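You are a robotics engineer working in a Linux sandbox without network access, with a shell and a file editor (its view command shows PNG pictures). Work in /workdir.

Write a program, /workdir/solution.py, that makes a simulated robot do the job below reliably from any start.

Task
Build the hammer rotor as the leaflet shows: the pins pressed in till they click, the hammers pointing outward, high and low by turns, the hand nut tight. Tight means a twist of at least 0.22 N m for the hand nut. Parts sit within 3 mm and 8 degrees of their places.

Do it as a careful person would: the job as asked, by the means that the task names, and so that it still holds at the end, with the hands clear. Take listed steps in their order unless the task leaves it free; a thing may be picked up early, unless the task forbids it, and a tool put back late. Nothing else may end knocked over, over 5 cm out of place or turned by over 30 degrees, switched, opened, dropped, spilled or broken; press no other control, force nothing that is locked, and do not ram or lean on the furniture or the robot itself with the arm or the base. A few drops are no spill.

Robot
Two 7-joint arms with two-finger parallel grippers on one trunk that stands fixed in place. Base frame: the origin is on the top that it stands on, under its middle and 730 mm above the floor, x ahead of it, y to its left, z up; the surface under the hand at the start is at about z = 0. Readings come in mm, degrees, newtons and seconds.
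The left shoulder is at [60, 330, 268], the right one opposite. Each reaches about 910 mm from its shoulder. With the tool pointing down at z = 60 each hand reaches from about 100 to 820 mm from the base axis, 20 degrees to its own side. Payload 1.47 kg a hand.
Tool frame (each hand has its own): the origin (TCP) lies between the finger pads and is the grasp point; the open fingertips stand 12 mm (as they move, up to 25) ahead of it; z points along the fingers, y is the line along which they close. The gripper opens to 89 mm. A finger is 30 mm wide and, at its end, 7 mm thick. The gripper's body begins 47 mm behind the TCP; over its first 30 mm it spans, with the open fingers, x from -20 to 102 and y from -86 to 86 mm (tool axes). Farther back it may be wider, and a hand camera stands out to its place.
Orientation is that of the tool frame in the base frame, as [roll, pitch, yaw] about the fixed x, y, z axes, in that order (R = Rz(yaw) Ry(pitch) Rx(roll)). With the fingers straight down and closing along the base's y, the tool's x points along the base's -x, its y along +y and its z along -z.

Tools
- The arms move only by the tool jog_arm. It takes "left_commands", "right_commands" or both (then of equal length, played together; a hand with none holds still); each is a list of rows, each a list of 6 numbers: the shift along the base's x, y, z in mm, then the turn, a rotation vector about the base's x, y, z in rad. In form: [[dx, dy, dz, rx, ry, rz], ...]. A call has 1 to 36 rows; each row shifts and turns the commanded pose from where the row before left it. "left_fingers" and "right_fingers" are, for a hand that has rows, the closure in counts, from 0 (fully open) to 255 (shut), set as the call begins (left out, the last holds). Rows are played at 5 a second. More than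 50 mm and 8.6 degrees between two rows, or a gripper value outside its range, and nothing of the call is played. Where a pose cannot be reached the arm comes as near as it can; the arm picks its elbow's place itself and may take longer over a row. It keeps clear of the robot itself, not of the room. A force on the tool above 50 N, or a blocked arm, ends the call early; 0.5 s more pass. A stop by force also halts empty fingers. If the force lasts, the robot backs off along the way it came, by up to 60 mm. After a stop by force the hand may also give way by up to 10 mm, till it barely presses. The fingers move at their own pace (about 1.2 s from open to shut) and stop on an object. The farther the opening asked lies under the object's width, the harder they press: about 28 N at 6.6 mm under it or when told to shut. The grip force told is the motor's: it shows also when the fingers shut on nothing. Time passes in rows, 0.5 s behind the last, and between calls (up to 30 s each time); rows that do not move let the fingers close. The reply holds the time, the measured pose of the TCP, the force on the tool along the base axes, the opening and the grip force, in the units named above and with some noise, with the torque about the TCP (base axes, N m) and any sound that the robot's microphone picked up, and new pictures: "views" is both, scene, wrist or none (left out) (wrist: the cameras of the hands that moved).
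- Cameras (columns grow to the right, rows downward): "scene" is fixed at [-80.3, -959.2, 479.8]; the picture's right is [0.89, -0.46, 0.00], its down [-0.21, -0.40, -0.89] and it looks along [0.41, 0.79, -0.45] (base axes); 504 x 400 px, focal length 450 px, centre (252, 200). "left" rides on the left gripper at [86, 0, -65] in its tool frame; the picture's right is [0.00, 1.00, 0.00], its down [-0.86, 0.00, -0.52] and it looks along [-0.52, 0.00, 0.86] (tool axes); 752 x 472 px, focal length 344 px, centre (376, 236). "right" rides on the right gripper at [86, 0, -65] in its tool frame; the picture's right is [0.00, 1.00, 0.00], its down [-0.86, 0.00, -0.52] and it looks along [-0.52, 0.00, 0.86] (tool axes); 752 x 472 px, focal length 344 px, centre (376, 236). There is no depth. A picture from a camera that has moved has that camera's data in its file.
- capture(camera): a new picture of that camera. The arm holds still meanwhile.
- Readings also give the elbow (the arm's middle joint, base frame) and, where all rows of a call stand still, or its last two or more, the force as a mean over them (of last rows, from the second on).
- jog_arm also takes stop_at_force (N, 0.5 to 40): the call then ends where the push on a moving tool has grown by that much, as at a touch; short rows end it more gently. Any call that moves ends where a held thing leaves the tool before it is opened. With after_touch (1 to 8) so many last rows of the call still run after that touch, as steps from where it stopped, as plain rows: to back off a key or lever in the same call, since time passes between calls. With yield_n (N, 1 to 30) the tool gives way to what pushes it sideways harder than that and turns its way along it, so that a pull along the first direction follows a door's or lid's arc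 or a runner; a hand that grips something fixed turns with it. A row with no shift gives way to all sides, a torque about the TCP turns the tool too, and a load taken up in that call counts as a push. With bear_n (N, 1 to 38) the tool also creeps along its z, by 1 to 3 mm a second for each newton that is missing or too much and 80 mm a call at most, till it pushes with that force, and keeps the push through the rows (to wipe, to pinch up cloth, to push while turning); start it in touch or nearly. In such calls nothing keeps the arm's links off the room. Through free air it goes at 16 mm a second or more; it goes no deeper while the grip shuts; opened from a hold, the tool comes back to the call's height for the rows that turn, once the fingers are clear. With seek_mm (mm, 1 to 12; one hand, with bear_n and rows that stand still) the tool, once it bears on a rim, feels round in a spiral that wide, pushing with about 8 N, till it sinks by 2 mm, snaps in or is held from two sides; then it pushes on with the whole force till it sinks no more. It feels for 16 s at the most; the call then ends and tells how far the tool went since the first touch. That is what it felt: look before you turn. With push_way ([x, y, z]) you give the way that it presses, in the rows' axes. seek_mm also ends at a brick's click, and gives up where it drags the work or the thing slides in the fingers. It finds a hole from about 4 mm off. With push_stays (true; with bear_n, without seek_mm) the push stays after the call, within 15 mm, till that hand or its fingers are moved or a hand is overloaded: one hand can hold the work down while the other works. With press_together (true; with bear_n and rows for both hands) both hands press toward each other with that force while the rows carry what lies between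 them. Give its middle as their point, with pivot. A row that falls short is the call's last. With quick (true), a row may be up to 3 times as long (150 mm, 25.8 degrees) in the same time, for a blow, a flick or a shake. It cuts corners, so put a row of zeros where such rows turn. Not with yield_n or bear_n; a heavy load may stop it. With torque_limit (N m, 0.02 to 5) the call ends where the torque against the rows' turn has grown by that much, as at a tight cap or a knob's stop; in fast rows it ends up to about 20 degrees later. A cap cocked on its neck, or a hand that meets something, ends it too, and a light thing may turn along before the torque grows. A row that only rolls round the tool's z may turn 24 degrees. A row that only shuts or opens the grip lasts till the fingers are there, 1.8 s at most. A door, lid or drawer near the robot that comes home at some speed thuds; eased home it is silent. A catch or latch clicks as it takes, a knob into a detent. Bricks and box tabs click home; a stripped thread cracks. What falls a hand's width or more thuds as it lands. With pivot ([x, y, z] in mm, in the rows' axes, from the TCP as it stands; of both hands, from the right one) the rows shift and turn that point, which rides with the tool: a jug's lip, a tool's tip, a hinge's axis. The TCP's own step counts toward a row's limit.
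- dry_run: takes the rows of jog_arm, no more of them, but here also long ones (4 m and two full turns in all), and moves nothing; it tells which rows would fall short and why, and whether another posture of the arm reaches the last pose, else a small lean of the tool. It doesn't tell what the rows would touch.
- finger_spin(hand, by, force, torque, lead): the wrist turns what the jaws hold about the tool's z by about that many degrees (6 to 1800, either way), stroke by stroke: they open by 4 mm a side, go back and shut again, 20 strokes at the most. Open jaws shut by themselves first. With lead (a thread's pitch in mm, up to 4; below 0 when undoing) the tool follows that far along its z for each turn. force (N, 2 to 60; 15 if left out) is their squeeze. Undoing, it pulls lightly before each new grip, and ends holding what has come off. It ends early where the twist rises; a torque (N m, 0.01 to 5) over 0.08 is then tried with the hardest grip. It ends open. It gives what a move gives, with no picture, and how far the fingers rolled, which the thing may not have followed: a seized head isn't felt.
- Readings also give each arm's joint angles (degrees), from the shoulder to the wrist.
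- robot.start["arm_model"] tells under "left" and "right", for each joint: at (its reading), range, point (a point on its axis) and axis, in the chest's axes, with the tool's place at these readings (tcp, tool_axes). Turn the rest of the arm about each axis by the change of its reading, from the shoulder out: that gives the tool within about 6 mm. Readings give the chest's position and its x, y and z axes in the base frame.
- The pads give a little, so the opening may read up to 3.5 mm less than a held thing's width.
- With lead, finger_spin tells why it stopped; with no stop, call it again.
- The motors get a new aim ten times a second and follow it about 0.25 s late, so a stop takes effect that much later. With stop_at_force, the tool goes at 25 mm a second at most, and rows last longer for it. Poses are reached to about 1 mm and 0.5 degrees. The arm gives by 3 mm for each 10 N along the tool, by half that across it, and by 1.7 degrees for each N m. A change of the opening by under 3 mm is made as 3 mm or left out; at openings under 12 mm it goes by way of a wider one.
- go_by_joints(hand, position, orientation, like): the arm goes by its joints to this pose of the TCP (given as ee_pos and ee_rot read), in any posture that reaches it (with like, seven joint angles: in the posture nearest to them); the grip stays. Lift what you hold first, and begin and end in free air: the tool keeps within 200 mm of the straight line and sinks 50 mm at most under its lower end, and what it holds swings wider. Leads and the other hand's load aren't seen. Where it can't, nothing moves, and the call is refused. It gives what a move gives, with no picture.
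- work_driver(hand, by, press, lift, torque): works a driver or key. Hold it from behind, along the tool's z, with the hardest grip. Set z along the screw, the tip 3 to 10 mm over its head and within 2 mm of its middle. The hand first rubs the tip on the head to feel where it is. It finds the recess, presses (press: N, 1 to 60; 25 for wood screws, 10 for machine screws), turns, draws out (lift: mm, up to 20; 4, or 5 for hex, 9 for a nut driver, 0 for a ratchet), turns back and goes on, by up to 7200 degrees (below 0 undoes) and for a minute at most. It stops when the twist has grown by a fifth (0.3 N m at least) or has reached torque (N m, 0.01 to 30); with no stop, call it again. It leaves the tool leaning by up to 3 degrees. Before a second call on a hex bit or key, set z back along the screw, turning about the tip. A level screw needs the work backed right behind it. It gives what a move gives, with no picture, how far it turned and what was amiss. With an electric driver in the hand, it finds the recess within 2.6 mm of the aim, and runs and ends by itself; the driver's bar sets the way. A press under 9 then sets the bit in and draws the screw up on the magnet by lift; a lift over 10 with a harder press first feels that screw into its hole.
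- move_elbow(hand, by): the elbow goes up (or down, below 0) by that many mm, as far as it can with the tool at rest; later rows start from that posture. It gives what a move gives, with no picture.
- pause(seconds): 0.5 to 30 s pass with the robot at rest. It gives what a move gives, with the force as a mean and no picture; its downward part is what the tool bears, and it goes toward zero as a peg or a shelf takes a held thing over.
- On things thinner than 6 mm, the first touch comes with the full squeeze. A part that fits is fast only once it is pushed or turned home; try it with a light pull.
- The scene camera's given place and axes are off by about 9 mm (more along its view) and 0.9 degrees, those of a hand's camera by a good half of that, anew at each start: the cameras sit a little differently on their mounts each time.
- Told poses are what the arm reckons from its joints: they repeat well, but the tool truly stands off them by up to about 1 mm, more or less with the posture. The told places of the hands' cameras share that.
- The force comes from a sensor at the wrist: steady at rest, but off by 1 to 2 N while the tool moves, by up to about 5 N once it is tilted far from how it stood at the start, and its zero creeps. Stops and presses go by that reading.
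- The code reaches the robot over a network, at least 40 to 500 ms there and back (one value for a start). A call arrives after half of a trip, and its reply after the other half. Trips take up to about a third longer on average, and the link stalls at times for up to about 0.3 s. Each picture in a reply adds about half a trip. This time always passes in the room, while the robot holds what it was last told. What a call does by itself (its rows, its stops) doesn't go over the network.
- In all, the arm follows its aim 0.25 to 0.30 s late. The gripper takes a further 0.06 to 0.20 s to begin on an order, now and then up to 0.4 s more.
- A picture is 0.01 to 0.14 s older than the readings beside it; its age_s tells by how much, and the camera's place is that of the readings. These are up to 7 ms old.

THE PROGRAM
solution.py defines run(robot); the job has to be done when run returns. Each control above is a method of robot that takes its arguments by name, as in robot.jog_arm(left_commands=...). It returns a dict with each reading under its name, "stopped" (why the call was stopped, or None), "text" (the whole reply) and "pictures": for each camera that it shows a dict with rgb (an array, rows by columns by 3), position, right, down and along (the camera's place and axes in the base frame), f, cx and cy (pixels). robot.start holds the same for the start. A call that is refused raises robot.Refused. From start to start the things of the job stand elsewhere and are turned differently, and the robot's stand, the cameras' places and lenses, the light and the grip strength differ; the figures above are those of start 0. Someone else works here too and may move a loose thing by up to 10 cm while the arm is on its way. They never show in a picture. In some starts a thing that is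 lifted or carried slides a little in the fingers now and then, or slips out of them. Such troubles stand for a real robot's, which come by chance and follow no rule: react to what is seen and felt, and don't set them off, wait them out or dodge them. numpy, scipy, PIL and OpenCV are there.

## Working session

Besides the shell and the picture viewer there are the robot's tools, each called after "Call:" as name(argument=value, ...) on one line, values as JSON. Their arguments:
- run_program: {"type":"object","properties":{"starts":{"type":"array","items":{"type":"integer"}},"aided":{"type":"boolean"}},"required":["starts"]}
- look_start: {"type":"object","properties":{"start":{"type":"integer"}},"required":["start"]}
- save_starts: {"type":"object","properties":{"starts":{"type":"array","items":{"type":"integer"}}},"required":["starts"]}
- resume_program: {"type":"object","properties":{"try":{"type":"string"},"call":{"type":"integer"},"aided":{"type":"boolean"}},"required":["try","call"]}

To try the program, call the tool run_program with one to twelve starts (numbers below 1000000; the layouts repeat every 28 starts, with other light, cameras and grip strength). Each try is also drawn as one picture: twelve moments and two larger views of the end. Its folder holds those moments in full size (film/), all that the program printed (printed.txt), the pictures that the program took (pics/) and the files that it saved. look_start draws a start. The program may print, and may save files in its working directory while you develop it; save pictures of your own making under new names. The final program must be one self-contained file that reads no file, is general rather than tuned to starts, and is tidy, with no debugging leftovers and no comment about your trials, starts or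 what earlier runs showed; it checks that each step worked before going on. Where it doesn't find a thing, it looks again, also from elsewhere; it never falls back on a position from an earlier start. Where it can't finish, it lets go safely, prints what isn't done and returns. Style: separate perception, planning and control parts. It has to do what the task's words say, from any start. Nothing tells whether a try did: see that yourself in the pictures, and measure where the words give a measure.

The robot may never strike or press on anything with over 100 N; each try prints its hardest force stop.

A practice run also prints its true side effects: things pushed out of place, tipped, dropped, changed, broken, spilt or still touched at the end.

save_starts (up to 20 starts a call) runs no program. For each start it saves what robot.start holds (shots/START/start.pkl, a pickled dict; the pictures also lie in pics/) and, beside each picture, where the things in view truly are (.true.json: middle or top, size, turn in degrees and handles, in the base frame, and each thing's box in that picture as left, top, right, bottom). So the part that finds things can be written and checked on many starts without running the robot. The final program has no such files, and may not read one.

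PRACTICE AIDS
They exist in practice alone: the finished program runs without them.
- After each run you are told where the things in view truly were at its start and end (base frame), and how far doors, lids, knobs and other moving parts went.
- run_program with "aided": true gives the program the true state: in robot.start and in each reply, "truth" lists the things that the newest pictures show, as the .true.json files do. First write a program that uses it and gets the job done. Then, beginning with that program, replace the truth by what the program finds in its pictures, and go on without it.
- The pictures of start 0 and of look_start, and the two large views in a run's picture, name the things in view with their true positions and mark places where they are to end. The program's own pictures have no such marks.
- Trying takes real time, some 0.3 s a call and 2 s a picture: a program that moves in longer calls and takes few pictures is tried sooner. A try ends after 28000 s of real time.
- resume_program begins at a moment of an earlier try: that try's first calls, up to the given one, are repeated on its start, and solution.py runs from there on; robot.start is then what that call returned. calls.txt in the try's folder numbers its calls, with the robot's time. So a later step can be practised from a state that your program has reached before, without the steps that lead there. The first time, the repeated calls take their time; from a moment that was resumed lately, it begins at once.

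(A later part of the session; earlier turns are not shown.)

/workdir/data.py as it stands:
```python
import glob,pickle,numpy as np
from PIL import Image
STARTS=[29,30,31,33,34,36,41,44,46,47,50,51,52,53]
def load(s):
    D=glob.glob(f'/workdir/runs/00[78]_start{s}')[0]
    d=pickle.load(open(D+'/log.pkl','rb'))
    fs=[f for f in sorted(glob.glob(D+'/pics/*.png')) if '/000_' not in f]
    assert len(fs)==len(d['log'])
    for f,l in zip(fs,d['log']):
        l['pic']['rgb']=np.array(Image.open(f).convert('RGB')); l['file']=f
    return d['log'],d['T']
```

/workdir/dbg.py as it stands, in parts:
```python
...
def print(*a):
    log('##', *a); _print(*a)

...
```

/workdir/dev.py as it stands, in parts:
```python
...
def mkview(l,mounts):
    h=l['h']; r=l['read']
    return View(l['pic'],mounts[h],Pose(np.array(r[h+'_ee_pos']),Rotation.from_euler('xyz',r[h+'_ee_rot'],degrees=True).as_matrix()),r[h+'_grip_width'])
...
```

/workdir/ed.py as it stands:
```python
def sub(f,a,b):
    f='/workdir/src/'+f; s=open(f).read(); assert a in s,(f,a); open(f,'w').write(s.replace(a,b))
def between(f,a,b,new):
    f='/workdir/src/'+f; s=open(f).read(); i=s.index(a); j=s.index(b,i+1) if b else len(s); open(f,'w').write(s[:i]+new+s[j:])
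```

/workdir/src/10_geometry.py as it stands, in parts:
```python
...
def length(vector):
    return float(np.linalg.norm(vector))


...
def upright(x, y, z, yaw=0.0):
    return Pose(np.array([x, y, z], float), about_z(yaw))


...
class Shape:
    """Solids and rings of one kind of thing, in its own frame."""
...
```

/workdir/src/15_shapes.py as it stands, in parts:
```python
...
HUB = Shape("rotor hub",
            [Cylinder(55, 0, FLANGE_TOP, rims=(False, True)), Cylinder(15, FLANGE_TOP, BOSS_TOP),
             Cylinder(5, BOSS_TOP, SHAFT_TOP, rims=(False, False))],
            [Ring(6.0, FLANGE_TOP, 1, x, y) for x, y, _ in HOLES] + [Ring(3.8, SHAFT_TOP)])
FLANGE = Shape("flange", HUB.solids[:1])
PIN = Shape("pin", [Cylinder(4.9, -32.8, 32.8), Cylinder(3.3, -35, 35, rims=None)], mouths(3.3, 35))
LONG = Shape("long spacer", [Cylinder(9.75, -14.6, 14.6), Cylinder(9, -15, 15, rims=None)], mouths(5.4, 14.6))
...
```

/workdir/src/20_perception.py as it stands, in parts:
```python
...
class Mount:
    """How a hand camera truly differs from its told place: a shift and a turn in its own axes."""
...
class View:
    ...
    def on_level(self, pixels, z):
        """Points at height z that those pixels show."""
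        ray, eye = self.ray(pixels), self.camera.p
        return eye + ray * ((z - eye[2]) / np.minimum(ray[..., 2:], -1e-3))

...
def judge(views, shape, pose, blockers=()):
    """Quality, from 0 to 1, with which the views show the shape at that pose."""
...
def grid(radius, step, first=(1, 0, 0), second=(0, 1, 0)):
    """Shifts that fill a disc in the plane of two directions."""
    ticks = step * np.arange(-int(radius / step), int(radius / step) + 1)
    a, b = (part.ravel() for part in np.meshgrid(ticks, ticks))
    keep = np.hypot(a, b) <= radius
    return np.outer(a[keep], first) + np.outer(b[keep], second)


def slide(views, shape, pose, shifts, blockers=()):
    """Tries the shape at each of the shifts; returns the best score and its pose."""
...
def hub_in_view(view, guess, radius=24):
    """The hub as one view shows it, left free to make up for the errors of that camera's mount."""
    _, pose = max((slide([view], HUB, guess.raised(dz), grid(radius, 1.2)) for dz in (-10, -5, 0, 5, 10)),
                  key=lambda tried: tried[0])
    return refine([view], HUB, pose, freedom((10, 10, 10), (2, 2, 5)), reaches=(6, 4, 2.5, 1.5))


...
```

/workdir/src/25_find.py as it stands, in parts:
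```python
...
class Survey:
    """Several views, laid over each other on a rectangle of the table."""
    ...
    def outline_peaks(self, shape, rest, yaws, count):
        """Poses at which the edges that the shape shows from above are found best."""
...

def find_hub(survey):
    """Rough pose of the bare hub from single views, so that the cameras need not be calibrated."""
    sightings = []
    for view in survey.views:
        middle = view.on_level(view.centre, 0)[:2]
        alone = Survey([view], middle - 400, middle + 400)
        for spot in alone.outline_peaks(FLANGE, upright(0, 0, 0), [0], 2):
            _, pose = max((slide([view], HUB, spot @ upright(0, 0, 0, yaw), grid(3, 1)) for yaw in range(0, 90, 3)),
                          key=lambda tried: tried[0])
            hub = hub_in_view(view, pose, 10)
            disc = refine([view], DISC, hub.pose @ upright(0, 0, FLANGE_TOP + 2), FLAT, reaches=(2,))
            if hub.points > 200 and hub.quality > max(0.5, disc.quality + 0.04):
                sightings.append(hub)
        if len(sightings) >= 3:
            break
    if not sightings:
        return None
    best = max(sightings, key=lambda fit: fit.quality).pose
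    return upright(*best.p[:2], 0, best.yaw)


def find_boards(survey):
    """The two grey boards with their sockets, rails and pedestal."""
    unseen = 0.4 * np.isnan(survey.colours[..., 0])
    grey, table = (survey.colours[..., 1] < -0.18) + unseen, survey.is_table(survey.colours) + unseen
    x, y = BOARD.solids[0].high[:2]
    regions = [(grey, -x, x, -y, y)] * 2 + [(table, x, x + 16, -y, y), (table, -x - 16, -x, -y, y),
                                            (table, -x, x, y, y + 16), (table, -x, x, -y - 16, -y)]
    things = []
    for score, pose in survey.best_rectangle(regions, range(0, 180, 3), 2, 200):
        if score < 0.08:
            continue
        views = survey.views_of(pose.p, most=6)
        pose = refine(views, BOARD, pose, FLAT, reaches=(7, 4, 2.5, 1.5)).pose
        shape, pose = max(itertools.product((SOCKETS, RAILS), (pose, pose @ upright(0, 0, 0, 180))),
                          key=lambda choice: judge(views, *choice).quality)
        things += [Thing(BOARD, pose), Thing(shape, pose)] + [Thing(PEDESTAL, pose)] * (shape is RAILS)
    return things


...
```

Call:
resume_program(try="016_start0", call=388, aided=true)

```text
start 0: the program ran to its end; ended at 832 s after 37 calls; force stops 0; side effects: rotor disc is still touched; rotor nut is still touched; picture: runs/018_start0/film.png
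truly, at the start (base frame, mm): rotor hub middle [386.0, -169.0, 53.0], turned -69.0 degrees; short spacer middle [290.0, 71.0, 13.0], turned -104.0 degrees; mill hammer middle [291.0, -388.0, 19.0], turned -3.0 degrees; long spacer middle [491.0, 157.0, 23.0], turned -106.0 degrees; long spacer middle [326.0, 252.0, 23.0], turned -116.0 degrees; mill hammer middle [288.0, -444.0, 19.0], turned -6.0 degrees; short spacer middle [248.0, 52.0, 13.0], turned -14.0 degrees; mill hammer middle [286.0, -500.0, 19.0], turned -5.0 degrees; long spacer middle [512.0, 58.0, 23.0], turned 108.0 degrees; long spacer middle [410.0, 260.0, 23.0], turned -112.0 degrees; mill hammer middle [283.0, -556.0, 19.0], turned -1.0 degrees; rotor disc middle [441.0, -402.0, 20.0], turned -110.0 degrees; rotor washer middle [393.0, -548.0, 17.0], turned -93.0 degrees; hammer pin middle [456.0, 237.0, 43.0], turned -92.0 degrees; hammer pin middle [454.0, 181.0, 43.0], turned -92.0 degrees; hammer pin middle [453.0, 126.0, 43.0], turned -92.0 degrees
truly, at the end (base frame, mm): rotor hub middle [387.0, -169.0, 53.0], turned -73.0 degrees; mill hammer middle [370.0, -111.0, 32.0], turned -72.0 degrees; long spacer middle [348.0, -181.0, 33.0], turned 124.0 degrees; long spacer middle [375.0, -128.0, 52.0], turned -87.0 degrees; mill hammer middle [406.0, -225.0, 32.0], turned -71.0 degrees; mill hammer middle [445.0, -151.0, 52.0], turned 17.0 degrees; long spacer middle [428.0, -156.0, 33.0], turned 77.0 degrees; long spacer middle [400.0, -209.0, 52.0], turned -167.0 degrees; mill hammer middle [330.0, -187.0, 52.0], turned 20.0 degrees; rotor disc middle [388.0, -168.0, 79.0], turned -73.0 degrees; rotor washer middle [388.0, -168.0, 93.0], turned -54.0 degrees; hammer pin middle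 [347.0, -181.0, 41.0], turned 135.0 degrees; hammer pin middle [375.0, -128.0, 41.0], turned -45.0 degrees; hammer pin middle [428.0, -156.0, 41.0], turned -126.0 degrees; hand nut middle [387.0, -169.0, 103.0], turned -50.0 degrees; leaflet middle [671.0, -121.0, 133.0], turned -85.0 degrees
opening 9
[(' hub', [386.0, -169.0, 53.0], -73.0, 0), (' nut', [386.0, -169.0, 103.0], -49.0, 0)]
[(' hub', [386.0, -169.0, 53.0], -73.0, 0), (' nut', [386.0, -169.0, 103.0], -51.0, 0)]
[(' hub', [386.0, -169.0, 53.0], -74.0, 0), (' nut', [386.0, -169.0, 103.0], -51.0, 0)]
[(' hub', [387.0, -168.0, 53.0], -74.0, 0), (' nut', [387.0, -168.0, 103.0], -51.0, 0)]
[(' hub', [387.0, -169.0, 53.0], -73.0, 0), (' nut', [387.0, -169.0, 103.0], -50.0, 0)]
```

```bash
cd /workdir; ./lg | grep -v "views\|^left\|^chest\|right 1 f" | cut -c1-180
```

```text
2 t785 pause {seconds: 0.5} [386.9 -169.7 122.7] [180.0 -0.3 121.4] F [-0.2 -0.2 -0.1] T [0.03 -0.03 0.0] w 49.3 0.0 ez540  | 
4 t788 pause {seconds: 0.5} [386.9 -169.7 122.8] [180.0 -0.3 121.4] F [-0.2 -0.1 0.0] T [0.0 -0.04 0.04] w 39.2 21.7 ez540  | 
6 t790 pause {seconds: 0.5} [386.9 -169.7 122.8] [180.0 -0.3 121.5] F [0.0 -0.2 0.0] T [0.03 -0.03 -0.01] w 39.2 27.7 ez540  | 
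8 t792 pause {seconds: 0.5} [386.9 -169.7 122.8] [-180.0 -0.3 121.6] F [-0.8 -0.3 0.2] T [0.06 -0.04 0.03] w 38.8 27.5 ez540  | 
10 t794 pause {seconds: 0.5} [386.9 -169.7 122.8] [-180.0 -0.3 121.6] F [0.2 -0.2 -0.2] T [-0.01 -0.1 0.15] w 38.8 26.8 ez540  | 
12 t796 pause {seconds: 0.5} [386.9 -169.7 122.8] [-179.9 -0.3 121.6] F [0.0 -0.2 0.1] T [0.02 0.04 0.1] w 38.8 27.0 ez541  | 
## opening 9
13 t798 {right 7} [386.9 -169.7 122.8] [-179.8 -0.3 121.6] F [0.4 0.1 0.1] T [-0.01 0.04 0.09] w 38.8 27.1 ez540  | 
14 t800 {right 4} [386.9 -169.7 122.8] [-179.8 -0.4 119.3] F [0.7 -0.2 -0.2] T [-0.01 -0.14 0.36] w 38.8 27.5 ez543  | 
15 t801 {right 4} [386.8 -169.7 122.8] [-179.8 -0.4 116.4] F [-0.1 -0.5 0.1] T [0.05 -0.06 0.48] w 38.8 27.4 ez544  | 
16 t802 {right 4} [386.7 -169.7 122.8] [-179.7 -0.4 113.4] F [0.4 -0.2 -0.2] T [0.0 -0.11 0.36] w 38.8 27.8 ez544  | 
## [( hub [386.0 -169.0 53.0] -73.0 0) ( nut [386.0 -169.0 103.0] -49.0 0)]
18 t805 {right 7 bear_n: 10} [386.7 -169.7 122.6] [-179.6 -0.4 113.2] F [-3.6 -3.0 8.1] T [0.03 0.0 0.22] w 38.8 27.4 ez544  | 
19 t807 {right 4 bear_n: 10} [386.7 -169.4 122.2] [-179.7 -0.2 110.5] F [-4.9 -3.9 10.7] T [-0.02 0.0 0.45] w 39.2 28.4 ez545  | 
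20 t808 {right 4 bear_n: 10} [386.7 -169.2 121.8] [-179.9 -0.6 107.9] F [-4.9 -4.1 11.0] T [-0.06 0.06 0.38] w 39.5 27.8 ez545  | 
21 t810 {right 4 bear_n: 10} [386.6 -168.7 120.9] [-180.0 -0.3 104.7] F [-4.6 -4.0 10.8] T [-0.02 0.05 0.25] w 39.5 28.2 ez546  | 
## [( hub [386.0 -169.0 53.0] -73.0 0) ( nut [386.0 -169.0 103.0] -51.0 0)]
23 t812 {right 7 bear_n: 16} [386.6 -168.6 120.6] [-179.9 -0.4 104.5] F [-6.9 -5.2 15.8] T [-0.02 0.1 0.13] w 39.5 28.0 ez546  | 
24 t814 {right 4 bear_n: 16} [386.5 -168.8 119.0] [-179.9 -0.6 101.9] F [-6.1 -3.0 15.4] T [0.02 0.05 0.16] w 39.5 27.9 ez547  | 
25 t815 {right 4 bear_n: 16} [386.8 -168.8 117.3] [-179.7 -0.4 98.7] F [-7.0 -2.1 14.3] T [0.03 0.12 0.14] w 39.5 28.2 ez547  | 
26 t817 {right 4 bear_n: 16} [386.5 -168.5 115.7] [179.9 -0.4 95.8] F [-6.1 -2.7 15.7] T [0.02 0.07 0.05] w 39.5 27.8 ez549  | 
## [( hub [386.0 -169.0 53.0] -74.0 0) ( nut [386.0 -169.0 103.0] -51.0 0)]
28 t820 {right 7 bear_n: 22} [386.4 -168.0 106.4] [179.9 -0.4 95.6] F [-8.9 -1.5 16.4] T [0.01 0.04 -0.06] w 39.5 27.9 ez551  | 
29 t821 {right 4 bear_n: 22} [386.5 -167.6 101.4] [-180.0 -0.1 92.5] F [-10.9 -2.6 19.3] T [-0.2 0.01 -0.22] w 39.2 27.5 ez553  | 
30 t823 {right 4 bear_n: 22} [386.9 -167.6 101.4] [179.9 -0.1 90.7] F [-6.7 -2.0 18.3] T [-0.13 0.1 0.19] w 39.2 26.9 ez553  | 
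31 t824 {right 4 bear_n: 22} [386.9 -168.0 101.4] [180.0 -0.1 87.7] F [-10.2 -5.2 23.5] T [-0.07 0.11 0.2] w 38.8 26.5 ez552  | 
## [( hub [387.0 -168.0 53.0] -74.0 0) ( nut [387.0 -168.0 103.0] -51.0 0)]
33 t826 {right 4 bear_n: 22} [387.7 -168.0 101.4] [179.9 -0.1 88.5] F [-7.4 -1.1 18.6] T [-0.1 0.09 -0.42] w 38.8 25.7 ez553  | 
34 t828 {right 4 bear_n: 22} [387.8 -167.5 101.5] [180.0 -0.1 91.0] F [-10.6 -3.4 25.1] T [-0.13 0.12 -0.4] w 38.8 26.6 ez553  | 
35 t829 {right 4 bear_n: 22} [387.8 -167.0 101.5] [179.9 -0.2 92.9] F [-6.3 1.8 17.3] T [-0.17 0.13 -0.54] w 39.2 27.3 ez551  | 
36 t831 {right 4 bear_n: 22} [387.5 -166.1 101.3] [179.9 -0.2 95.3] F [-7.7 0.7 20.8] T [-0.2 0.14 -0.48] w 39.2 27.1 ez552  | 
## [( hub [387.0 -169.0 53.0] -73.0 0) ( nut [387.0 -169.0 103.0] -50.0 0)]
== mark 37 end
```

```bash
cd /workdir
python3 - <<'EOF'
from ed import *
sub('15_shapes.py','PIN = Shape(','SPINDLE = Shape("spindle", HUB.solids[1:])\nPIN = Shape(')
between('25_find.py','def find_hub','def find_boards','''def find_hub(views):
    """Rough pose of the bare hub from single views, so that the cameras need not be calibrated; or None."""
    sightings = []
    for view in views:
        middle = view.on_level(view.centre, 0)[:2]
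        for spot in Survey([view], middle - 400, middle + 400).outline_peaks(FLANGE, upright(0, 0, 0), [0], 2):
            _, pose = max((slide([view], HUB, spot @ upright(0, 0, 0, yaw), grid(3, 1)) for yaw in range(0, 90, 3)),
                          key=lambda tried: tried[0])
            hub = hub_in_view(view, pose, 10)
            spindle = judge([view], SPINDLE, hub.pose)
            if hub.points > 200 and hub.quality > 0.45 and spindle.points > 50 and spindle.quality > 0.3:
                sightings.append((hub.quality * spindle.quality, hub.pose)); DBG.append((hub.pose.p.round(), round(hub.quality,2), round(spindle.quality,2)))
    if not sightings:
        return None
    _, best = max(sightings, key=lambda sighting: sighting[0])
    return upright(*best.p[:2], 0, best.yaw)


''')
EOF
cat > t9.py <<'EOF'
from dev import *
import dev
for s in STARTS:
    L,T=load(s); M={h:Mount() for h in('left','right')}; dev.DBG=[]
    t0=time.time(); p=find_hub([mkview(l,M) for l in L if l['tag']=='survey']); c=np.array(T[0]['centre'])
    print(s,(p.p-c)[:2].round(),round(time.time()-t0),[d[1:] for d in dev.DBG if length((d[0]-c)[:2])<25],'FALSE',[d[1:] for d in dev.DBG if length((d[0]-c)[:2])>=25])
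EOF
python3 t9.py
```

```text
29 [-3.  0.] 2 [(0.61, 0.56), (0.71, 0.58), (0.71, 0.65), (0.68, 0.63), (0.66, 0.57), (0.67, 0.53), (0.73, 0.57)] FALSE []
30 [ 0. -6.] 2 [(0.74, 0.63), (0.73, 0.66), (0.66, 0.57), (0.67, 0.6), (0.7, 0.6), (0.71, 0.5), (0.81, 0.65)] FALSE []
31 [-11.  -5.] 3 [(0.64, 0.59), (0.7, 0.59), (0.63, 0.58), (0.76, 0.72), (0.69, 0.62), (0.46, 0.42), (0.71, 0.6), (0.8, 0.6)] FALSE []
33 [-0. -2.] 2 [(0.72, 0.6), (0.6, 0.5), (0.53, 0.5), (0.73, 0.63)] FALSE []
34 [-4.  6.] 2 [(0.66, 0.54), (0.69, 0.65), (0.68, 0.58), (0.69, 0.54), (0.74, 0.58), (0.74, 0.74), (0.71, 0.69)] FALSE []
36 [1. 6.] 3 [(0.74, 0.67), (0.76, 0.64), (0.59, 0.52), (0.61, 0.55), (0.6, 0.53), (0.61, 0.46), (0.65, 0.49)] FALSE []
41 [-6. -1.] 2 [(0.71, 0.63), (0.63, 0.63), (0.65, 0.6), (0.65, 0.61), (0.62, 0.55), (0.67, 0.6), (0.63, 0.32), (0.77, 0.74)] FALSE []
44 [ 3. -4.] 3 [(0.58, 0.69), (0.67, 0.68), (0.63, 0.47), (0.57, 0.45), (0.5, 0.48), (0.57, 0.51), (0.61, 0.5)] FALSE []
46 [3. 2.] 3 [(0.79, 0.71), (0.79, 0.76), (0.6, 0.47), (0.78, 0.71)] FALSE []
47 [3. 4.] 3 [(0.8, 0.7), (0.81, 0.72), (0.64, 0.56), (0.57, 0.46), (0.68, 0.57), (0.68, 0.48), (0.78, 0.66)] FALSE []
50 [ 6. -6.] 3 [(0.74, 0.68), (0.72, 0.63), (0.7, 0.74), (0.55, 0.58), (0.69, 0.37), (0.83, 0.73)] FALSE []
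51 [ 6. -2.] 2 [(0.65, 0.6), (0.67, 0.55), (0.62, 0.55), (0.75, 0.72), (0.68, 0.61), (0.67, 0.62), (0.64, 0.4), (0.8, 0.65)] FALSE []
52 [1. 6.] 3 [(0.7, 0.63), (0.78, 0.68), (0.7, 0.66), (0.65, 0.62), (0.65, 0.58), (0.66, 0.56), (0.73, 0.53)] FALSE []
53 [5. 0.] 3 [(0.65, 0.54), (0.68, 0.51), (0.66, 0.51)] FALSE []
```

```bash
cd /workdir && ls && wc -l src/* && cat src/00_head.py src/10_geometry.py src/15_shapes.py
```

```text
base.py
data.py
dbg.py
dev.py
e1.py
e2.py
e3.py
e4.py
e5.py
ed.py
kin.py
lg
mk.py
mont.py
pics
runs
shots
solution.py
src
start0
t1.py
t2.py
t3.py
t4.py
t5.py
t6.py
t7.py
t8.py
t9.py
tab.py
v
   16 src/00_head.py
  288 src/10_geometry.py
   77 src/15_shapes.py
  244 src/20_perception.py
  263 src/25_find.py
  475 src/30_planning.py
  145 src/40_control.py
   45 src/50_job.py
 1553 total
"""Builds the hammer rotor of the leaflet with two arms.

Order of work: pins, lower spacers, hammers, upper spacers, disc, washer, hand nut.
The file has five parts: geometry, perception, planning, control and the job itself.
Lengths are in mm, forces in N and angles in degrees, rotation vectors in rad.
"""
import itertools
import math
from contextlib import suppress
from dataclasses import dataclass, field, replace
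from functools import cache, cached_property

import cv2
import numpy as np
from scipy.spatial.transform import Rotation

# ======================================================================================
# Geometry: frames, solids and the shapes of the things
# ======================================================================================

UP = np.array([0.0, 0.0, 1.0])
FINGERS_DOWN = np.diag([-1.0, 1.0, -1.0])


def turn(rotvec):
    """Rotation matrix of a rotation vector."""
    return cv2.Rodrigues(np.asarray(rotvec, float).reshape(3, 1))[0]


def rotvec_of(matrix):
    return Rotation.from_matrix(matrix).as_rotvec()


def about_x(angle):
    return turn([math.radians(angle), 0, 0])


def about_y(angle):
    return turn([0, math.radians(angle), 0])


def about_z(angle):
    return turn([0, 0, math.radians(angle)])


def length(vector):
    return float(np.linalg.norm(vector))


def unit(vector):
    return np.asarray(vector, float) / max(length(vector), 1e-12)


def heading(vector):
    return math.degrees(math.atan2(vector[1], vector[0]))


def level(angle):
    """Horizontal unit vector with that heading."""
    return np.array([math.cos(math.radians(angle)), math.sin(math.radians(angle)), 0.0])


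def wrap(angle, period=360.0):
    return (angle + period / 2) % period - period / 2


def swing(a, b):
    """Rotation vector of the shortest turn from direction a to direction b."""
    axis = np.cross(a, b)
    return unit(axis) * math.atan2(length(axis), a @ b)


@dataclass(frozen=True, eq=False)
class Pose:
    p: np.ndarray
    R: np.ndarray

    def __matmul__(self, other):
        return Pose(self.p + self.R @ other.p, self.R @ other.R)

    def inverse(self):
        return Pose(-self.R.T @ self.p, self.R.T)

    def out(self, points):
        """From this frame to its parent."""
        return np.asarray(points, float) @ self.R.T + self.p

    def into(self, points):
        """From the parent to this frame."""
        return (np.asarray(points, float) - self.p) @ self.R

    def shifted(self, shift):
        return Pose(self.p + shift, self.R)

    def raised(self, dz):
        return self.shifted(dz * UP)

    def at_height(self, z):
        return self.raised(z - self.p[2])

    def twisted(self, twist):
        """Shifted by twist[:3] and turned about its own origin by twist[3:]."""
        return Pose(self.p + twist[:3], turn(twist[3:]) @ self.R)

    @property
    def yaw(self):
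        return heading(self.R[:, 0])

    @property
    def tilt(self):
        return math.degrees(math.acos(min(1.0, abs(self.R[2, 2]))))


def upright(x, y, z, yaw=0.0):
    return Pose(np.array([x, y, z], float), about_z(yaw))


def circle(radius, count):
    """Points of a level circle about the origin, with their outward normals and tangents."""
    angle = (np.arange(count) + 0.5) * 2 * np.pi / count
    normal = np.stack([np.cos(angle), np.sin(angle), np.zeros(count)], 1)
    return radius * normal, normal, np.cross(UP, normal)


def slab_span(start, step, low, high):
    """Range of t in which start + t * step lies between low and high."""
    step = np.where(np.abs(step) < 1e-9, 1e-9, step)
    a, b = (low - start) / step, (high - start) / step
    return np.minimum(a, b), np.maximum(a, b)


class Cylinder:
    """Solid cylinder along z; rims tells whether its lower and upper rim show (None: no edge shows)."""

    def __init__(self, radius, z0, z1, x=0.0, y=0.0, rims=(True, True)):
        self.radius, self.z0, self.z1, self.rims = radius, z0, z1, rims
        self.foot = np.array([x, y, 0.0])
        self.rim = circle(radius, int(12 + 1.6 * radius))
        self.heights = np.linspace(z0, z1, int((z1 - z0) / 2.5) + 2)[1:-1, None] * UP

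    def edges(self, eye):
        """Yields (points, tangents) of the edges that face the eye."""
        if self.rims is None:
            return
        points, normal, tangent = self.rim
        offset = eye - self.foot
        facing = normal @ offset > self.radius
        for shown, z, cap in zip(self.rims, (self.z0, self.z1), (eye[2] < self.z0, eye[2] > self.z1)):
            if shown:
                keep = facing | cap
                yield points[keep] + self.foot + z * UP, tangent[keep]
        distance = math.hypot(offset[0], offset[1])
        if distance > 1.5 * self.radius:
            spread = math.degrees(math.acos(self.radius / distance))
            for side in (-spread, spread):
                line = self.foot + self.radius * level(heading(offset) + side) + self.heights
                yield line, np.broadcast_to(UP, line.shape)

    def hides(self, points, eye, slack=0.5):
        start, step = points - self.foot, eye - points
        a = step[:, 0] ** 2 + step[:, 1] ** 2 + 1e-9
        b = start[:, 0] * step[:, 0] + start[:, 1] * step[:, 1]
        c = start[:, 0] ** 2 + start[:, 1] ** 2 - (self.radius - slack) ** 2
        root = np.sqrt(np.maximum(b * b - a * c, 0))
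        enter, leave = slab_span(start[:, 2], step[:, 2], self.z0 + slack, self.z1 - slack)
        return np.maximum(np.maximum(enter, (-b - root) / a), 0) < np.minimum(np.minimum(leave, (root - b) / a), 1)

    def distance(self, points):
        radial = np.hypot(points[..., 0] - self.foot[0], points[..., 1] - self.foot[1]) - self.radius
        axial = np.maximum(self.z0 - points[..., 2], points[..., 2] - self.z1)
        return np.hypot(np.maximum(radial, 0), np.maximum(axial, 0)) + np.minimum(np.maximum(radial, axial), 0)

    def surface(self):
        heights = np.linspace(self.z0, self.z1, int((self.z1 - self.z0) / 12) + 2)
        return np.vstack([self.rim[0][::3] + self.foot + z * UP for z in heights])


class Block:
    """Solid box between two corners."""

    def __init__(self, low, high):
        self.low, self.high = np.array(low, float), np.array(high, float)
        self.lines = []
        for along in range(3):
            across = [k for k in range(3) if k != along]
            count = min(int((self.high[along] - self.low[along]) / 2.5), 60)
            for sides in itertools.product((0, 1), repeat=2):
                line = np.zeros((count + 2, 3))
                line[:, along] = np.linspace(self.low[along], self.high[along], count + 2)
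                for k, side in zip(across, sides):
                    line[:, k] = self.high[k] if side else self.low[k]
                self.lines.append((along, across, sides, line))

    def edges(self, eye):
        """Yields the level edges that face the eye; upright ones are short and rounded."""
        seen = (eye < self.low, eye > self.high)
        for along, across, sides, line in self.lines:
            if along != 2 and any(seen[side][k] for k, side in zip(across, sides)):
                yield line[1:-1], np.broadcast_to(np.eye(3)[along], line[1:-1].shape)

    def hides(self, points, eye, slack=0.5):
        enter, leave = slab_span(points, eye - points, self.low + slack, self.high - slack)
        return np.maximum(enter.max(1), 0) < np.minimum(leave.min(1), 1)

    def distance(self, points):
        beyond = np.maximum(self.low - points, points - self.high)
        return np.linalg.norm(np.maximum(beyond, 0), axis=-1) + np.minimum(beyond.max(-1), 0)

    def surface(self):
        return np.vstack([np.vstack([line[::3], line[-1:]]) for *_, line in self.lines])


class Ring:
    """Circular edge in a face that looks up (facing 1) or down (-1), such as the mouth of a bore."""

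    def __init__(self, radius, z, facing=1, x=0.0, y=0.0):
        self.radius, self.facing = radius, facing
        self.centre = np.array([x, y, z], float)
        points, _, self.tangent = circle(radius, int(12 + 1.6 * radius))
        self.points = points + self.centre

    def edges(self, eye):
        if unit(eye - self.centre)[2] * self.facing > 0.2:
            yield self.points, self.tangent


class Shape:
    """Solids and rings of one kind of thing, in its own frame."""

    def __init__(self, name, solids, rings=()):
        self.name, self.solids, self.rings = name, list(solids), list(rings)
        self.surface = np.vstack([solid.surface() for solid in self.solids])
        self.bottom, self.top = self.surface[:, 2].min(), self.surface[:, 2].max()
        self.extent = np.linalg.norm(self.surface, axis=1).max()

    def hides(self, points, eye):
        return np.any([solid.hides(points, eye) for solid in self.solids], axis=0)

    def edges(self, eye):
        pieces = [piece for item in self.solids + self.rings for piece in item.edges(eye)]
        if not pieces:
            return np.zeros((0, 3)), np.zeros((0, 3))
        points, tangents = (np.vstack(column) for column in zip(*pieces))
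        keep = ~self.hides(points, eye) if len(self.solids) > 1 else slice(None)
        return points[keep], tangents[keep]

    def distance(self, points):
        return np.min([solid.distance(points) for solid in self.solids], axis=0)


@dataclass(eq=False)
class Thing:
    shape: Shape
    pose: Pose

    def distance(self, points):
        return self.shape.distance(self.pose.into(points))

    def surface(self):
        return self.pose.out(self.shape.surface)

    def hides(self, points, eye):
        return self.shape.hides(self.pose.into(points), self.pose.into(eye))


class Group:
    """Things that keep their places to each other; serves as one shape."""

    def __init__(self, name, members):
        self.name, self.members = name, list(members)
        self.surface = np.vstack([member.surface() for member in self.members])
        self.extent = np.linalg.norm(self.surface, axis=1).max()

    def hides(self, points, eye):
        return np.any([member.hides(points, eye) for member in self.members], axis=0)

    def edges(self, eye):
        points, tangents = [], []
        for member in self.members:
            local, tangent = member.shape.edges(member.pose.into(eye))
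            points.append(member.pose.out(local))
            tangents.append(tangent @ member.pose.R.T)
        points, tangents = np.vstack(points), np.vstack(tangents)
        keep = ~self.hides(points, eye)
        return points[keep], tangents[keep]

    def distance(self, points):
        return np.min([member.distance(points) for member in self.members], axis=0)


def gap(thing, others, far=20.0):
    """Least distance between a thing and the others, up to far."""
    points, least = thing.surface(), far
    middle = (points.min(0) + points.max(0)) / 2
    radius = np.linalg.norm(points - middle, axis=1).max()
    for other in others:
        reach = other.shape.extent + far
        if length(other.pose.p - middle) > reach + radius or thing.distance(other.pose.p) > reach:
            continue
        near = points[np.linalg.norm(points - other.pose.p, axis=1) < reach]
        least = min(least, thing.distance(other.surface()).min(), other.distance(near).min(initial=far))
    return least


def mouths(radius, half_height, x=0.0):
    return [Ring(radius, side * half_height, side, x) for side in (1, -1)]


PIN_CIRCLE = 42.0
FLANGE_TOP = 18.0
BOSS_TOP = 67.0
SHAFT_TOP = 106.6
BOARD_TOP = 8.0
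RAIL_TOP = 15.0
HAMMER_HOLE = 18.0
HOLES = [PIN_CIRCLE * level(90 * k) for k in range(4)]
SOCKET_PLACES = [(84.0, y) for y in (-84.0, -28.0, 28.0, 84.0)]

# The hub and the boards have their origin on the table, the loose parts in their middle.
HUB = Shape("rotor hub",
            [Cylinder(55, 0, FLANGE_TOP, rims=(False, True)), Cylinder(15, FLANGE_TOP, BOSS_TOP),
             Cylinder(5, BOSS_TOP, SHAFT_TOP, rims=(False, False))],
            [Ring(6.0, FLANGE_TOP, 1, x, y) for x, y, _ in HOLES] + [Ring(3.8, SHAFT_TOP)])
FLANGE = Shape("flange", HUB.solids[:1])
SPINDLE = Shape("spindle", HUB.solids[1:])
PIN = Shape("pin", [Cylinder(4.9, -32.8, 32.8), Cylinder(3.3, -35, 35, rims=None)], mouths(3.3, 35))
LONG = Shape("long spacer", [Cylinder(9.75, -14.6, 14.6), Cylinder(9, -15, 15, rims=None)], mouths(5.4, 14.6))
SHORT = Shape("short spacer", [Cylinder(9.75, -4.6, 4.6), Cylinder(9, -5, 5, rims=None)], mouths(5.4, 4.6))
HAMMER = Shape("hammer", [Block((-29, -11, -4), (29, 11, 4))],
               mouths(5.8, 4, HAMMER_HOLE) + mouths(5.8, 4, -HAMMER_HOLE))
DISC = Shape("rotor disc", [Cylinder(17.7, -2, 12), Cylinder(55, -12, -2)],
             [Ring(5.5, 12)] + [Ring(6.7, -2, 1, x, y) for x, y, _ in HOLES])
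WASHER = Shape("washer", [Cylinder(16.8, -2, 2)], mouths(5.6, 2))
NUT = Shape("hand nut", [Cylinder(19.9, -3, 8), Cylinder(13, -8, -3, rims=None)], [Ring(5.1, 8)])
PART_COUNTS = {DISC: 1, HAMMER: 4, WASHER: 1, NUT: 1, PIN: 4, SHORT: 4, LONG: 4}

BOARD = Shape("board", [Block((-148, -118, 0), (148, 118, BOARD_TOP))])
SOCKETS = Shape("sockets", [Cylinder(10.5, BOARD_TOP, 23.8, x, y) for x, y in SOCKET_PLACES],
                [Ring(6.1, 23.8, 1, x, y) for x, y in SOCKET_PLACES])
RAILS = Shape("rails", [Block((x - 3, -108, BOARD_TOP), (x + 3, 108, RAIL_TOP)) for x in (-107.5, -72.5)])
PEDESTAL = Shape("pedestal", [Cylinder(12, BOARD_TOP, RAIL_TOP, 20, -70)])

# The leaflet's x runs up its face from the middle of its foot; the stand lies behind that face.
LEAFLET_WIDTH, LEAFLET_SLOPE = 414.0, 61.0
SHEET = Shape("sheet", [Block((0, -LEAFLET_WIDTH / 2, -1), (308, LEAFLET_WIDTH / 2, 0))])
LEAFLET = Shape("leaflet", [Block((0, -LEAFLET_WIDTH / 2, -180), (310, LEAFLET_WIDTH / 2, 0))])

ARM_FOOT = Shape("arm foot", [Cylinder(65, 0, 16), Cylinder(50, 16, 170), Cylinder(72, 170, 330)])
TRUNK = Shape("trunk", [Cylinder(58, 0, 130), Cylinder(35, 130, 600, x=-20)])
HAND_CAMERA = np.array([86.0, 0.0, -65.0])
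PAD_HALF_WIDTH = 15.5
WIDEST = 89.0


def fingertip(opening):
    """How far the fingertips stand ahead of the TCP at that opening."""
    return float(np.interp(opening, [0, 8, 19, 33, 47, 68, 89], [24.6, 25.0, 25.2, 24.7, 23.3, 19.4, 12.6]))


def finger_shape(opening, margin=0.0):
    tip, inner = fingertip(opening), opening / 2
    solids = []
    for side in (1, -1):
        for half_width, thickness, back, front in ((PAD_HALF_WIDTH, 7, tip - 60, tip), (11, 15, tip - 75, tip - 8)):
            y0, y1 = sorted((side * inner, side * (inner + thickness)))
            solids.append(Block(np.array([-half_width, y0, back]) - margin, np.array([half_width, y1, front]) + margin))
    return Shape("fingers", solids)


@cache
def gripper_shape(opening):
    """Fingers, knuckles, body, camera and its bracket, in the tool frame."""
    knuckle, root, inner = 54 + 0.4 * opening, fingertip(opening) - 40, opening / 2
    links = [Block((-16, min(side * near, side * far), back), (16, max(side * near, side * far), front))
             for near, far, back, front in ((inner, inner + 22, root - 14, root), (min(inner, 10), knuckle, -90, root - 14))
             for side in (1, -1)]
    return Shape("gripper", finger_shape(opening).solids + links + [
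        Block((-29, -56, -80), (29, 56, -47)), Block((-39, -56, -200), (39, 56, -80)),
        Block((68, -17, -95), (110, 17, -52)), Block((29, -7, -130), (85, 7, -80))])
```

```bash
cd /workdir && cat src/20_perception.py
```

```text
# ======================================================================================
# Perception: cameras, fitting shapes to the edges in pictures, finding things
# ======================================================================================

def edge_directions(image, grain=None):
    """Doubled-angle gradient directions, near 1 long on edges and near 0 on grain; and that grain."""
    gx = cv2.Sobel(image, cv2.CV_32F, 1, 0, scale=1 / 8)
    gy = cv2.Sobel(image, cv2.CV_32F, 0, 1, scale=1 / 8)
    xx, yy, xy = (cv2.transform(product, np.ones((1, 3))) for product in (gx * gx, gy * gy, gx * gy))
    grain = grain or max(math.sqrt(np.percentile((xx + yy)[::3, ::3], 35)), 0.004)
    norm = xx + yy + (2.5 * grain) ** 2
    return cv2.merge([(xx - yy) / norm, 2 * xy / norm]), grain


class Mount:
    """How a hand camera truly differs from its told place: a shift and a turn in its own axes."""

    def __init__(self):
        self.error = upright(0, 0, 0)
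        self.known = False


class View:
    """One picture of a hand camera, with the pose and the opening of that hand."""

    def __init__(self, picture, mount, tool, opening):
        self.told = Pose(np.array(picture["position"], float), Rotation.from_matrix(
            np.column_stack([picture["right"], picture["down"], picture["along"]])).as_matrix())
        self.focal, self.centre = picture["f"], np.array([picture["cx"], picture["cy"]]) - 0.5
        self.mount, self.tool, self.opening = mount, tool, opening
        self.fingers = Thing(finger_shape(opening), tool)
        self.rgb = np.asarray(picture["rgb"])[..., :3]
        self.size = np.array(self.rgb.shape[1::-1])
        logs = np.log(cv2.GaussianBlur(self.rgb.astype(np.float32), (0, 0), 0.8) + 25)
        red, green, blue = cv2.split(logs)
        self.tones = cv2.merge([(red + green + blue) / 3, (red - blue) * 0.7, (green - (red + blue) / 2) * 0.7])
        self.direction, self.grain = edge_directions(self.tones)

    @property
    def camera(self):
        return self.told @ self.mount.error

    def project(self, points):
        local = self.camera.into(points)
        return self.centre + self.focal * local[..., :2] / np.maximum(local[..., 2:], 1.0)

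    def ray(self, pixels):
        """Directions in the base frame in which those pixels look."""
        plane = (np.asarray(pixels, float) - self.centre) / self.focal
        return np.concatenate([plane, np.ones_like(plane[..., :1])], -1) @ self.camera.R.T

    def on_level(self, pixels, z):
        """Points at height z that those pixels show."""
        ray, eye = self.ray(pixels), self.camera.p
        return eye + ray * ((z - eye[2]) / np.minimum(ray[..., 2:], -1e-3))

    def inside(self, pixels, border=3):
        return np.all((pixels >= border) & (pixels < self.size - 1 - border), axis=-1)

    def silhouette(self, thing):
        """Mask of the pixels that the thing covers."""
        mask = np.zeros(self.rgb.shape[:2], np.uint8)
        for solid in thing.shape.solids:
            points = thing.pose.out(solid.surface())
            points = points[self.camera.into(points)[:, 2] > 10]
            if len(points) > 2:
                cv2.fillConvexPoly(mask, cv2.convexHull(self.project(points).round().astype(np.int32)), 1)
        return mask > 0

    def free_of_fingers(self):
        return ~self.silhouette(Thing(finger_shape(self.opening, 2.5 if self.mount.known else 9), self.tool))

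    @cached_property
    def colours(self):
        """Lightness, warmth and greenness as logarithms, with the table top at zero."""
        red, green, blue = cv2.split(np.log(cv2.GaussianBlur(self.rgb.astype(np.float32), (0, 0), 1.0) + 4))
        colours = cv2.merge([(red + green + blue) / 3, red - blue, green - (red + blue) / 2])
        seen = colours[::3, ::3][self.free_of_fingers()[::3, ::3]]
        seen = seen[seen[:, 0] > np.median(seen[:, 0]) - 0.6]
        low, high = np.percentile(seen[:, 1], [72, 92])
        return colours - np.median(seen[(seen[:, 1] >= low) & (seen[:, 1] <= high)], 0)

    def outline(self, shape, pose, blockers=()):
        """Visible edge points of a shape: in its own frame, as pixels, and their normals in the picture."""
        eye = self.camera.p
        local, tangent = shape.edges(pose.into(eye))
        points = pose.out(local)
        pixels, ahead = self.project(np.stack([points, pose.out(local + 0.5 * tangent)]))
        keep = self.inside(pixels)
        sight = pose.p - eye
        for other in (self.fingers, *blockers):
            along = np.clip((other.pose.p - eye) @ sight / (sight @ sight), 0, 1)
            if keep.any() and length(eye + along * sight - other.pose.p) < other.shape.extent + shape.extent:
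                keep &= ~other.hides(points, eye)
        step = (ahead - pixels)[keep]
        normals = step[:, ::-1] * [1, -1] / np.maximum(np.linalg.norm(step, axis=1, keepdims=True), 1e-9)
        return local[keep], pixels[keep], normals


def sample(image, pixels):
    """Bilinear samples of an image at a two-dimensional array of pixels."""
    return cv2.remap(image, pixels.astype(np.float32), None, cv2.INTER_LINEAR, borderMode=cv2.BORDER_REPLICATE)


def agreement(view, pixels, normals):
    """From -1 to 1: how well the picture's edges at those pixels run across those normals."""
    double = np.stack([normals[:, 0] ** 2 - normals[:, 1] ** 2, 2 * normals[:, 0] * normals[:, 1]], 1)
    return (sample(view.direction, pixels) * double).sum(-1)


@dataclass
class Matches:
    """Edge points of a shape and where one view shows them."""
    view: View
    local: np.ndarray
    normals: np.ndarray
    found: np.ndarray
    weights: np.ndarray

    def misses(self, pose):
        return ((self.view.project(pose.out(self.local)) - self.found) * self.normals).sum(1)


def match(view, shape, pose, reach, blockers=()):
    """Looks for an edge within reach pixels of each visible edge point of the shape."""
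    local, pixels, normals = view.outline(shape, pose, blockers)
    if len(local) < 6:
        return None
    offsets = np.arange(-reach - 1, reach + 1.01, 0.5)
    profile = sample(view.tones, pixels[:, None] + offsets[:, None] * normals[:, None])
    slope = np.linalg.norm(profile[:, 2:] - profile[:, :-2], axis=2)
    left, middle, right, offsets = slope[:, :-2], slope[:, 1:-1], slope[:, 2:], offsets[2:-2]
    aligned = np.maximum(agreement(view, pixels + offsets[:, None, None] * normals, normals).T, 0)
    merit = ((middle >= left) & (middle > right)) * np.sqrt(middle) * aligned * np.exp(-(offsets / reach) ** 2)
    best = (np.arange(len(local)), merit.argmax(1))
    bend = np.minimum(left[best] - 2 * middle[best] + right[best], -1e-9)
    offset = offsets[best[1]] + np.clip(0.25 * (left[best] - right[best]) / bend, -0.3, 0.3)
    return Matches(view, local, normals, pixels + offset[:, None] * normals, aligned[best] * (merit[best] > 0))


def solve(misses, weights, start, scale, rounds=3):
    """Robust Gauss-Newton fit; the unknowns are scaled to a prior of mean 0 and spread 1."""
    x = np.array(start, float)
    for _ in range(rounds):
        miss = misses(x)
        slopes = np.stack([(misses(x + step) - miss) / 1e-3 for step in 1e-3 * np.eye(len(x))], 1)
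        trust = weights / (1 + (miss / scale) ** 2) ** 2
        x -= np.linalg.solve(slopes.T @ (slopes * trust[:, None]) + np.eye(len(x)), slopes.T @ (trust * miss) + x)
    return x


def freedom(shift=(0, 0, 0), tilt=(0, 0, 0), axes=np.eye(3)):
    """The ways in which a fit may move a shape: the spreads along and about the given axes."""
    basis = np.kron(np.eye(2), axes) * np.concatenate([shift, np.radians(tilt)])
    return basis[:, np.any(basis != 0, axis=0)]


@dataclass
class Fit:
    pose: Pose
    quality: float = 0.0
    points: int = 0


def judge(views, shape, pose, blockers=()):
    """Quality, from 0 to 1, with which the views show the shape at that pose."""
    matches = [m for view in views if (m := match(view, shape, pose, 2.0, blockers))]
    if not matches:
        return Fit(pose)
    hits = np.concatenate([m.weights * np.exp(-0.5 * (m.misses(pose) / 0.9) ** 2) for m in matches])
    return Fit(pose, float(hits.mean()), len(hits))


def refine(views, shape, start, basis, blockers=(), reaches=(4, 2.5, 1.5)):
    """Moves the shape, as far as the basis allows, until its edges lie on those in the views."""
    x = np.zeros(basis.shape[1])
    for reach in reaches:
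        matches = [m for view in views if (m := match(view, shape, start.twisted(basis @ x), reach, blockers))]
        if not matches:
            return Fit(start)

        def misses(x, matches=matches):
            pose = start.twisted(basis @ x)
            return np.concatenate([m.misses(pose) for m in matches])

        x = solve(misses, np.concatenate([m.weights for m in matches]), x, 0.8 * reach)
    return judge(views, shape, start.twisted(basis @ x), blockers)


def grid(radius, step, first=(1, 0, 0), second=(0, 1, 0)):
    """Shifts that fill a disc in the plane of two directions."""
    ticks = step * np.arange(-int(radius / step), int(radius / step) + 1)
    a, b = (part.ravel() for part in np.meshgrid(ticks, ticks))
    keep = np.hypot(a, b) <= radius
    return np.outer(a[keep], first) + np.outer(b[keep], second)


def slide(views, shape, pose, shifts, blockers=()):
    """Tries the shape at each of the shifts; returns the best score and its pose."""
    total, count = np.zeros(len(shifts)), 0
    for view in views:
        local, _, normals = view.outline(shape, pose, blockers)
        thin = len(local) // 120 + 1
        if len(local) >= 6:
            pixels = view.project(pose.out(local[::thin]) + shifts[:, None])
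            total += (agreement(view, pixels, normals[::thin]) * view.inside(pixels)).sum(1)
            count += pixels.shape[1]
    best = total.argmax()
    return total[best] / (count + 10), pose.shifted(shifts[best])


def hub_in_view(view, guess, radius=24):
    """The hub as one view shows it, left free to make up for the errors of that camera's mount."""
    _, pose = max((slide([view], HUB, guess.raised(dz), grid(radius, 1.2)) for dz in (-10, -5, 0, 5, 10)),
                  key=lambda tried: tried[0])
    return refine([view], HUB, pose, freedom((10, 10, 10), (2, 2, 5)), reaches=(6, 4, 2.5, 1.5))


def calibrate(views, guess):
    """Sets the mount of one camera from its views of the bare hub; returns the hub's pose or None."""
    mount = views[0].mount
    fits = [hub_in_view(view, guess) for view in views]
    if min(fit.quality for fit in fits) < 0.45:
        return None
    matches = [match(view, HUB, fit.pose, 1.5) for view, fit in zip(views, fits)]
    weights = np.concatenate([m.weights for m in matches])
    before, mount_basis, hub_basis = mount.error, freedom((8, 8, 8), (1, 1, 1)), freedom((20, 20, 0), (0, 0, 10))

    def misses(x):
        mount.error, hub = before.twisted(mount_basis @ x[:6]), guess.twisted(hub_basis @ x[6:9])
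        return np.concatenate([m.misses(hub.shifted(0.05 * play)) for m, play in zip(matches, x[9:].reshape(-1, 3))])

    x = np.zeros(9 + 3 * len(views))
    for scale in (40, 4, 1.2):
        x = solve(misses, weights, x, scale)
    misses(x)
    hub = guess.twisted(hub_basis @ x[6:9])
    if max(np.median(np.abs(m.misses(hub))) for m in matches) > 1.2:
        mount.error = before
        return None
    mount.known = True
    return hub
```

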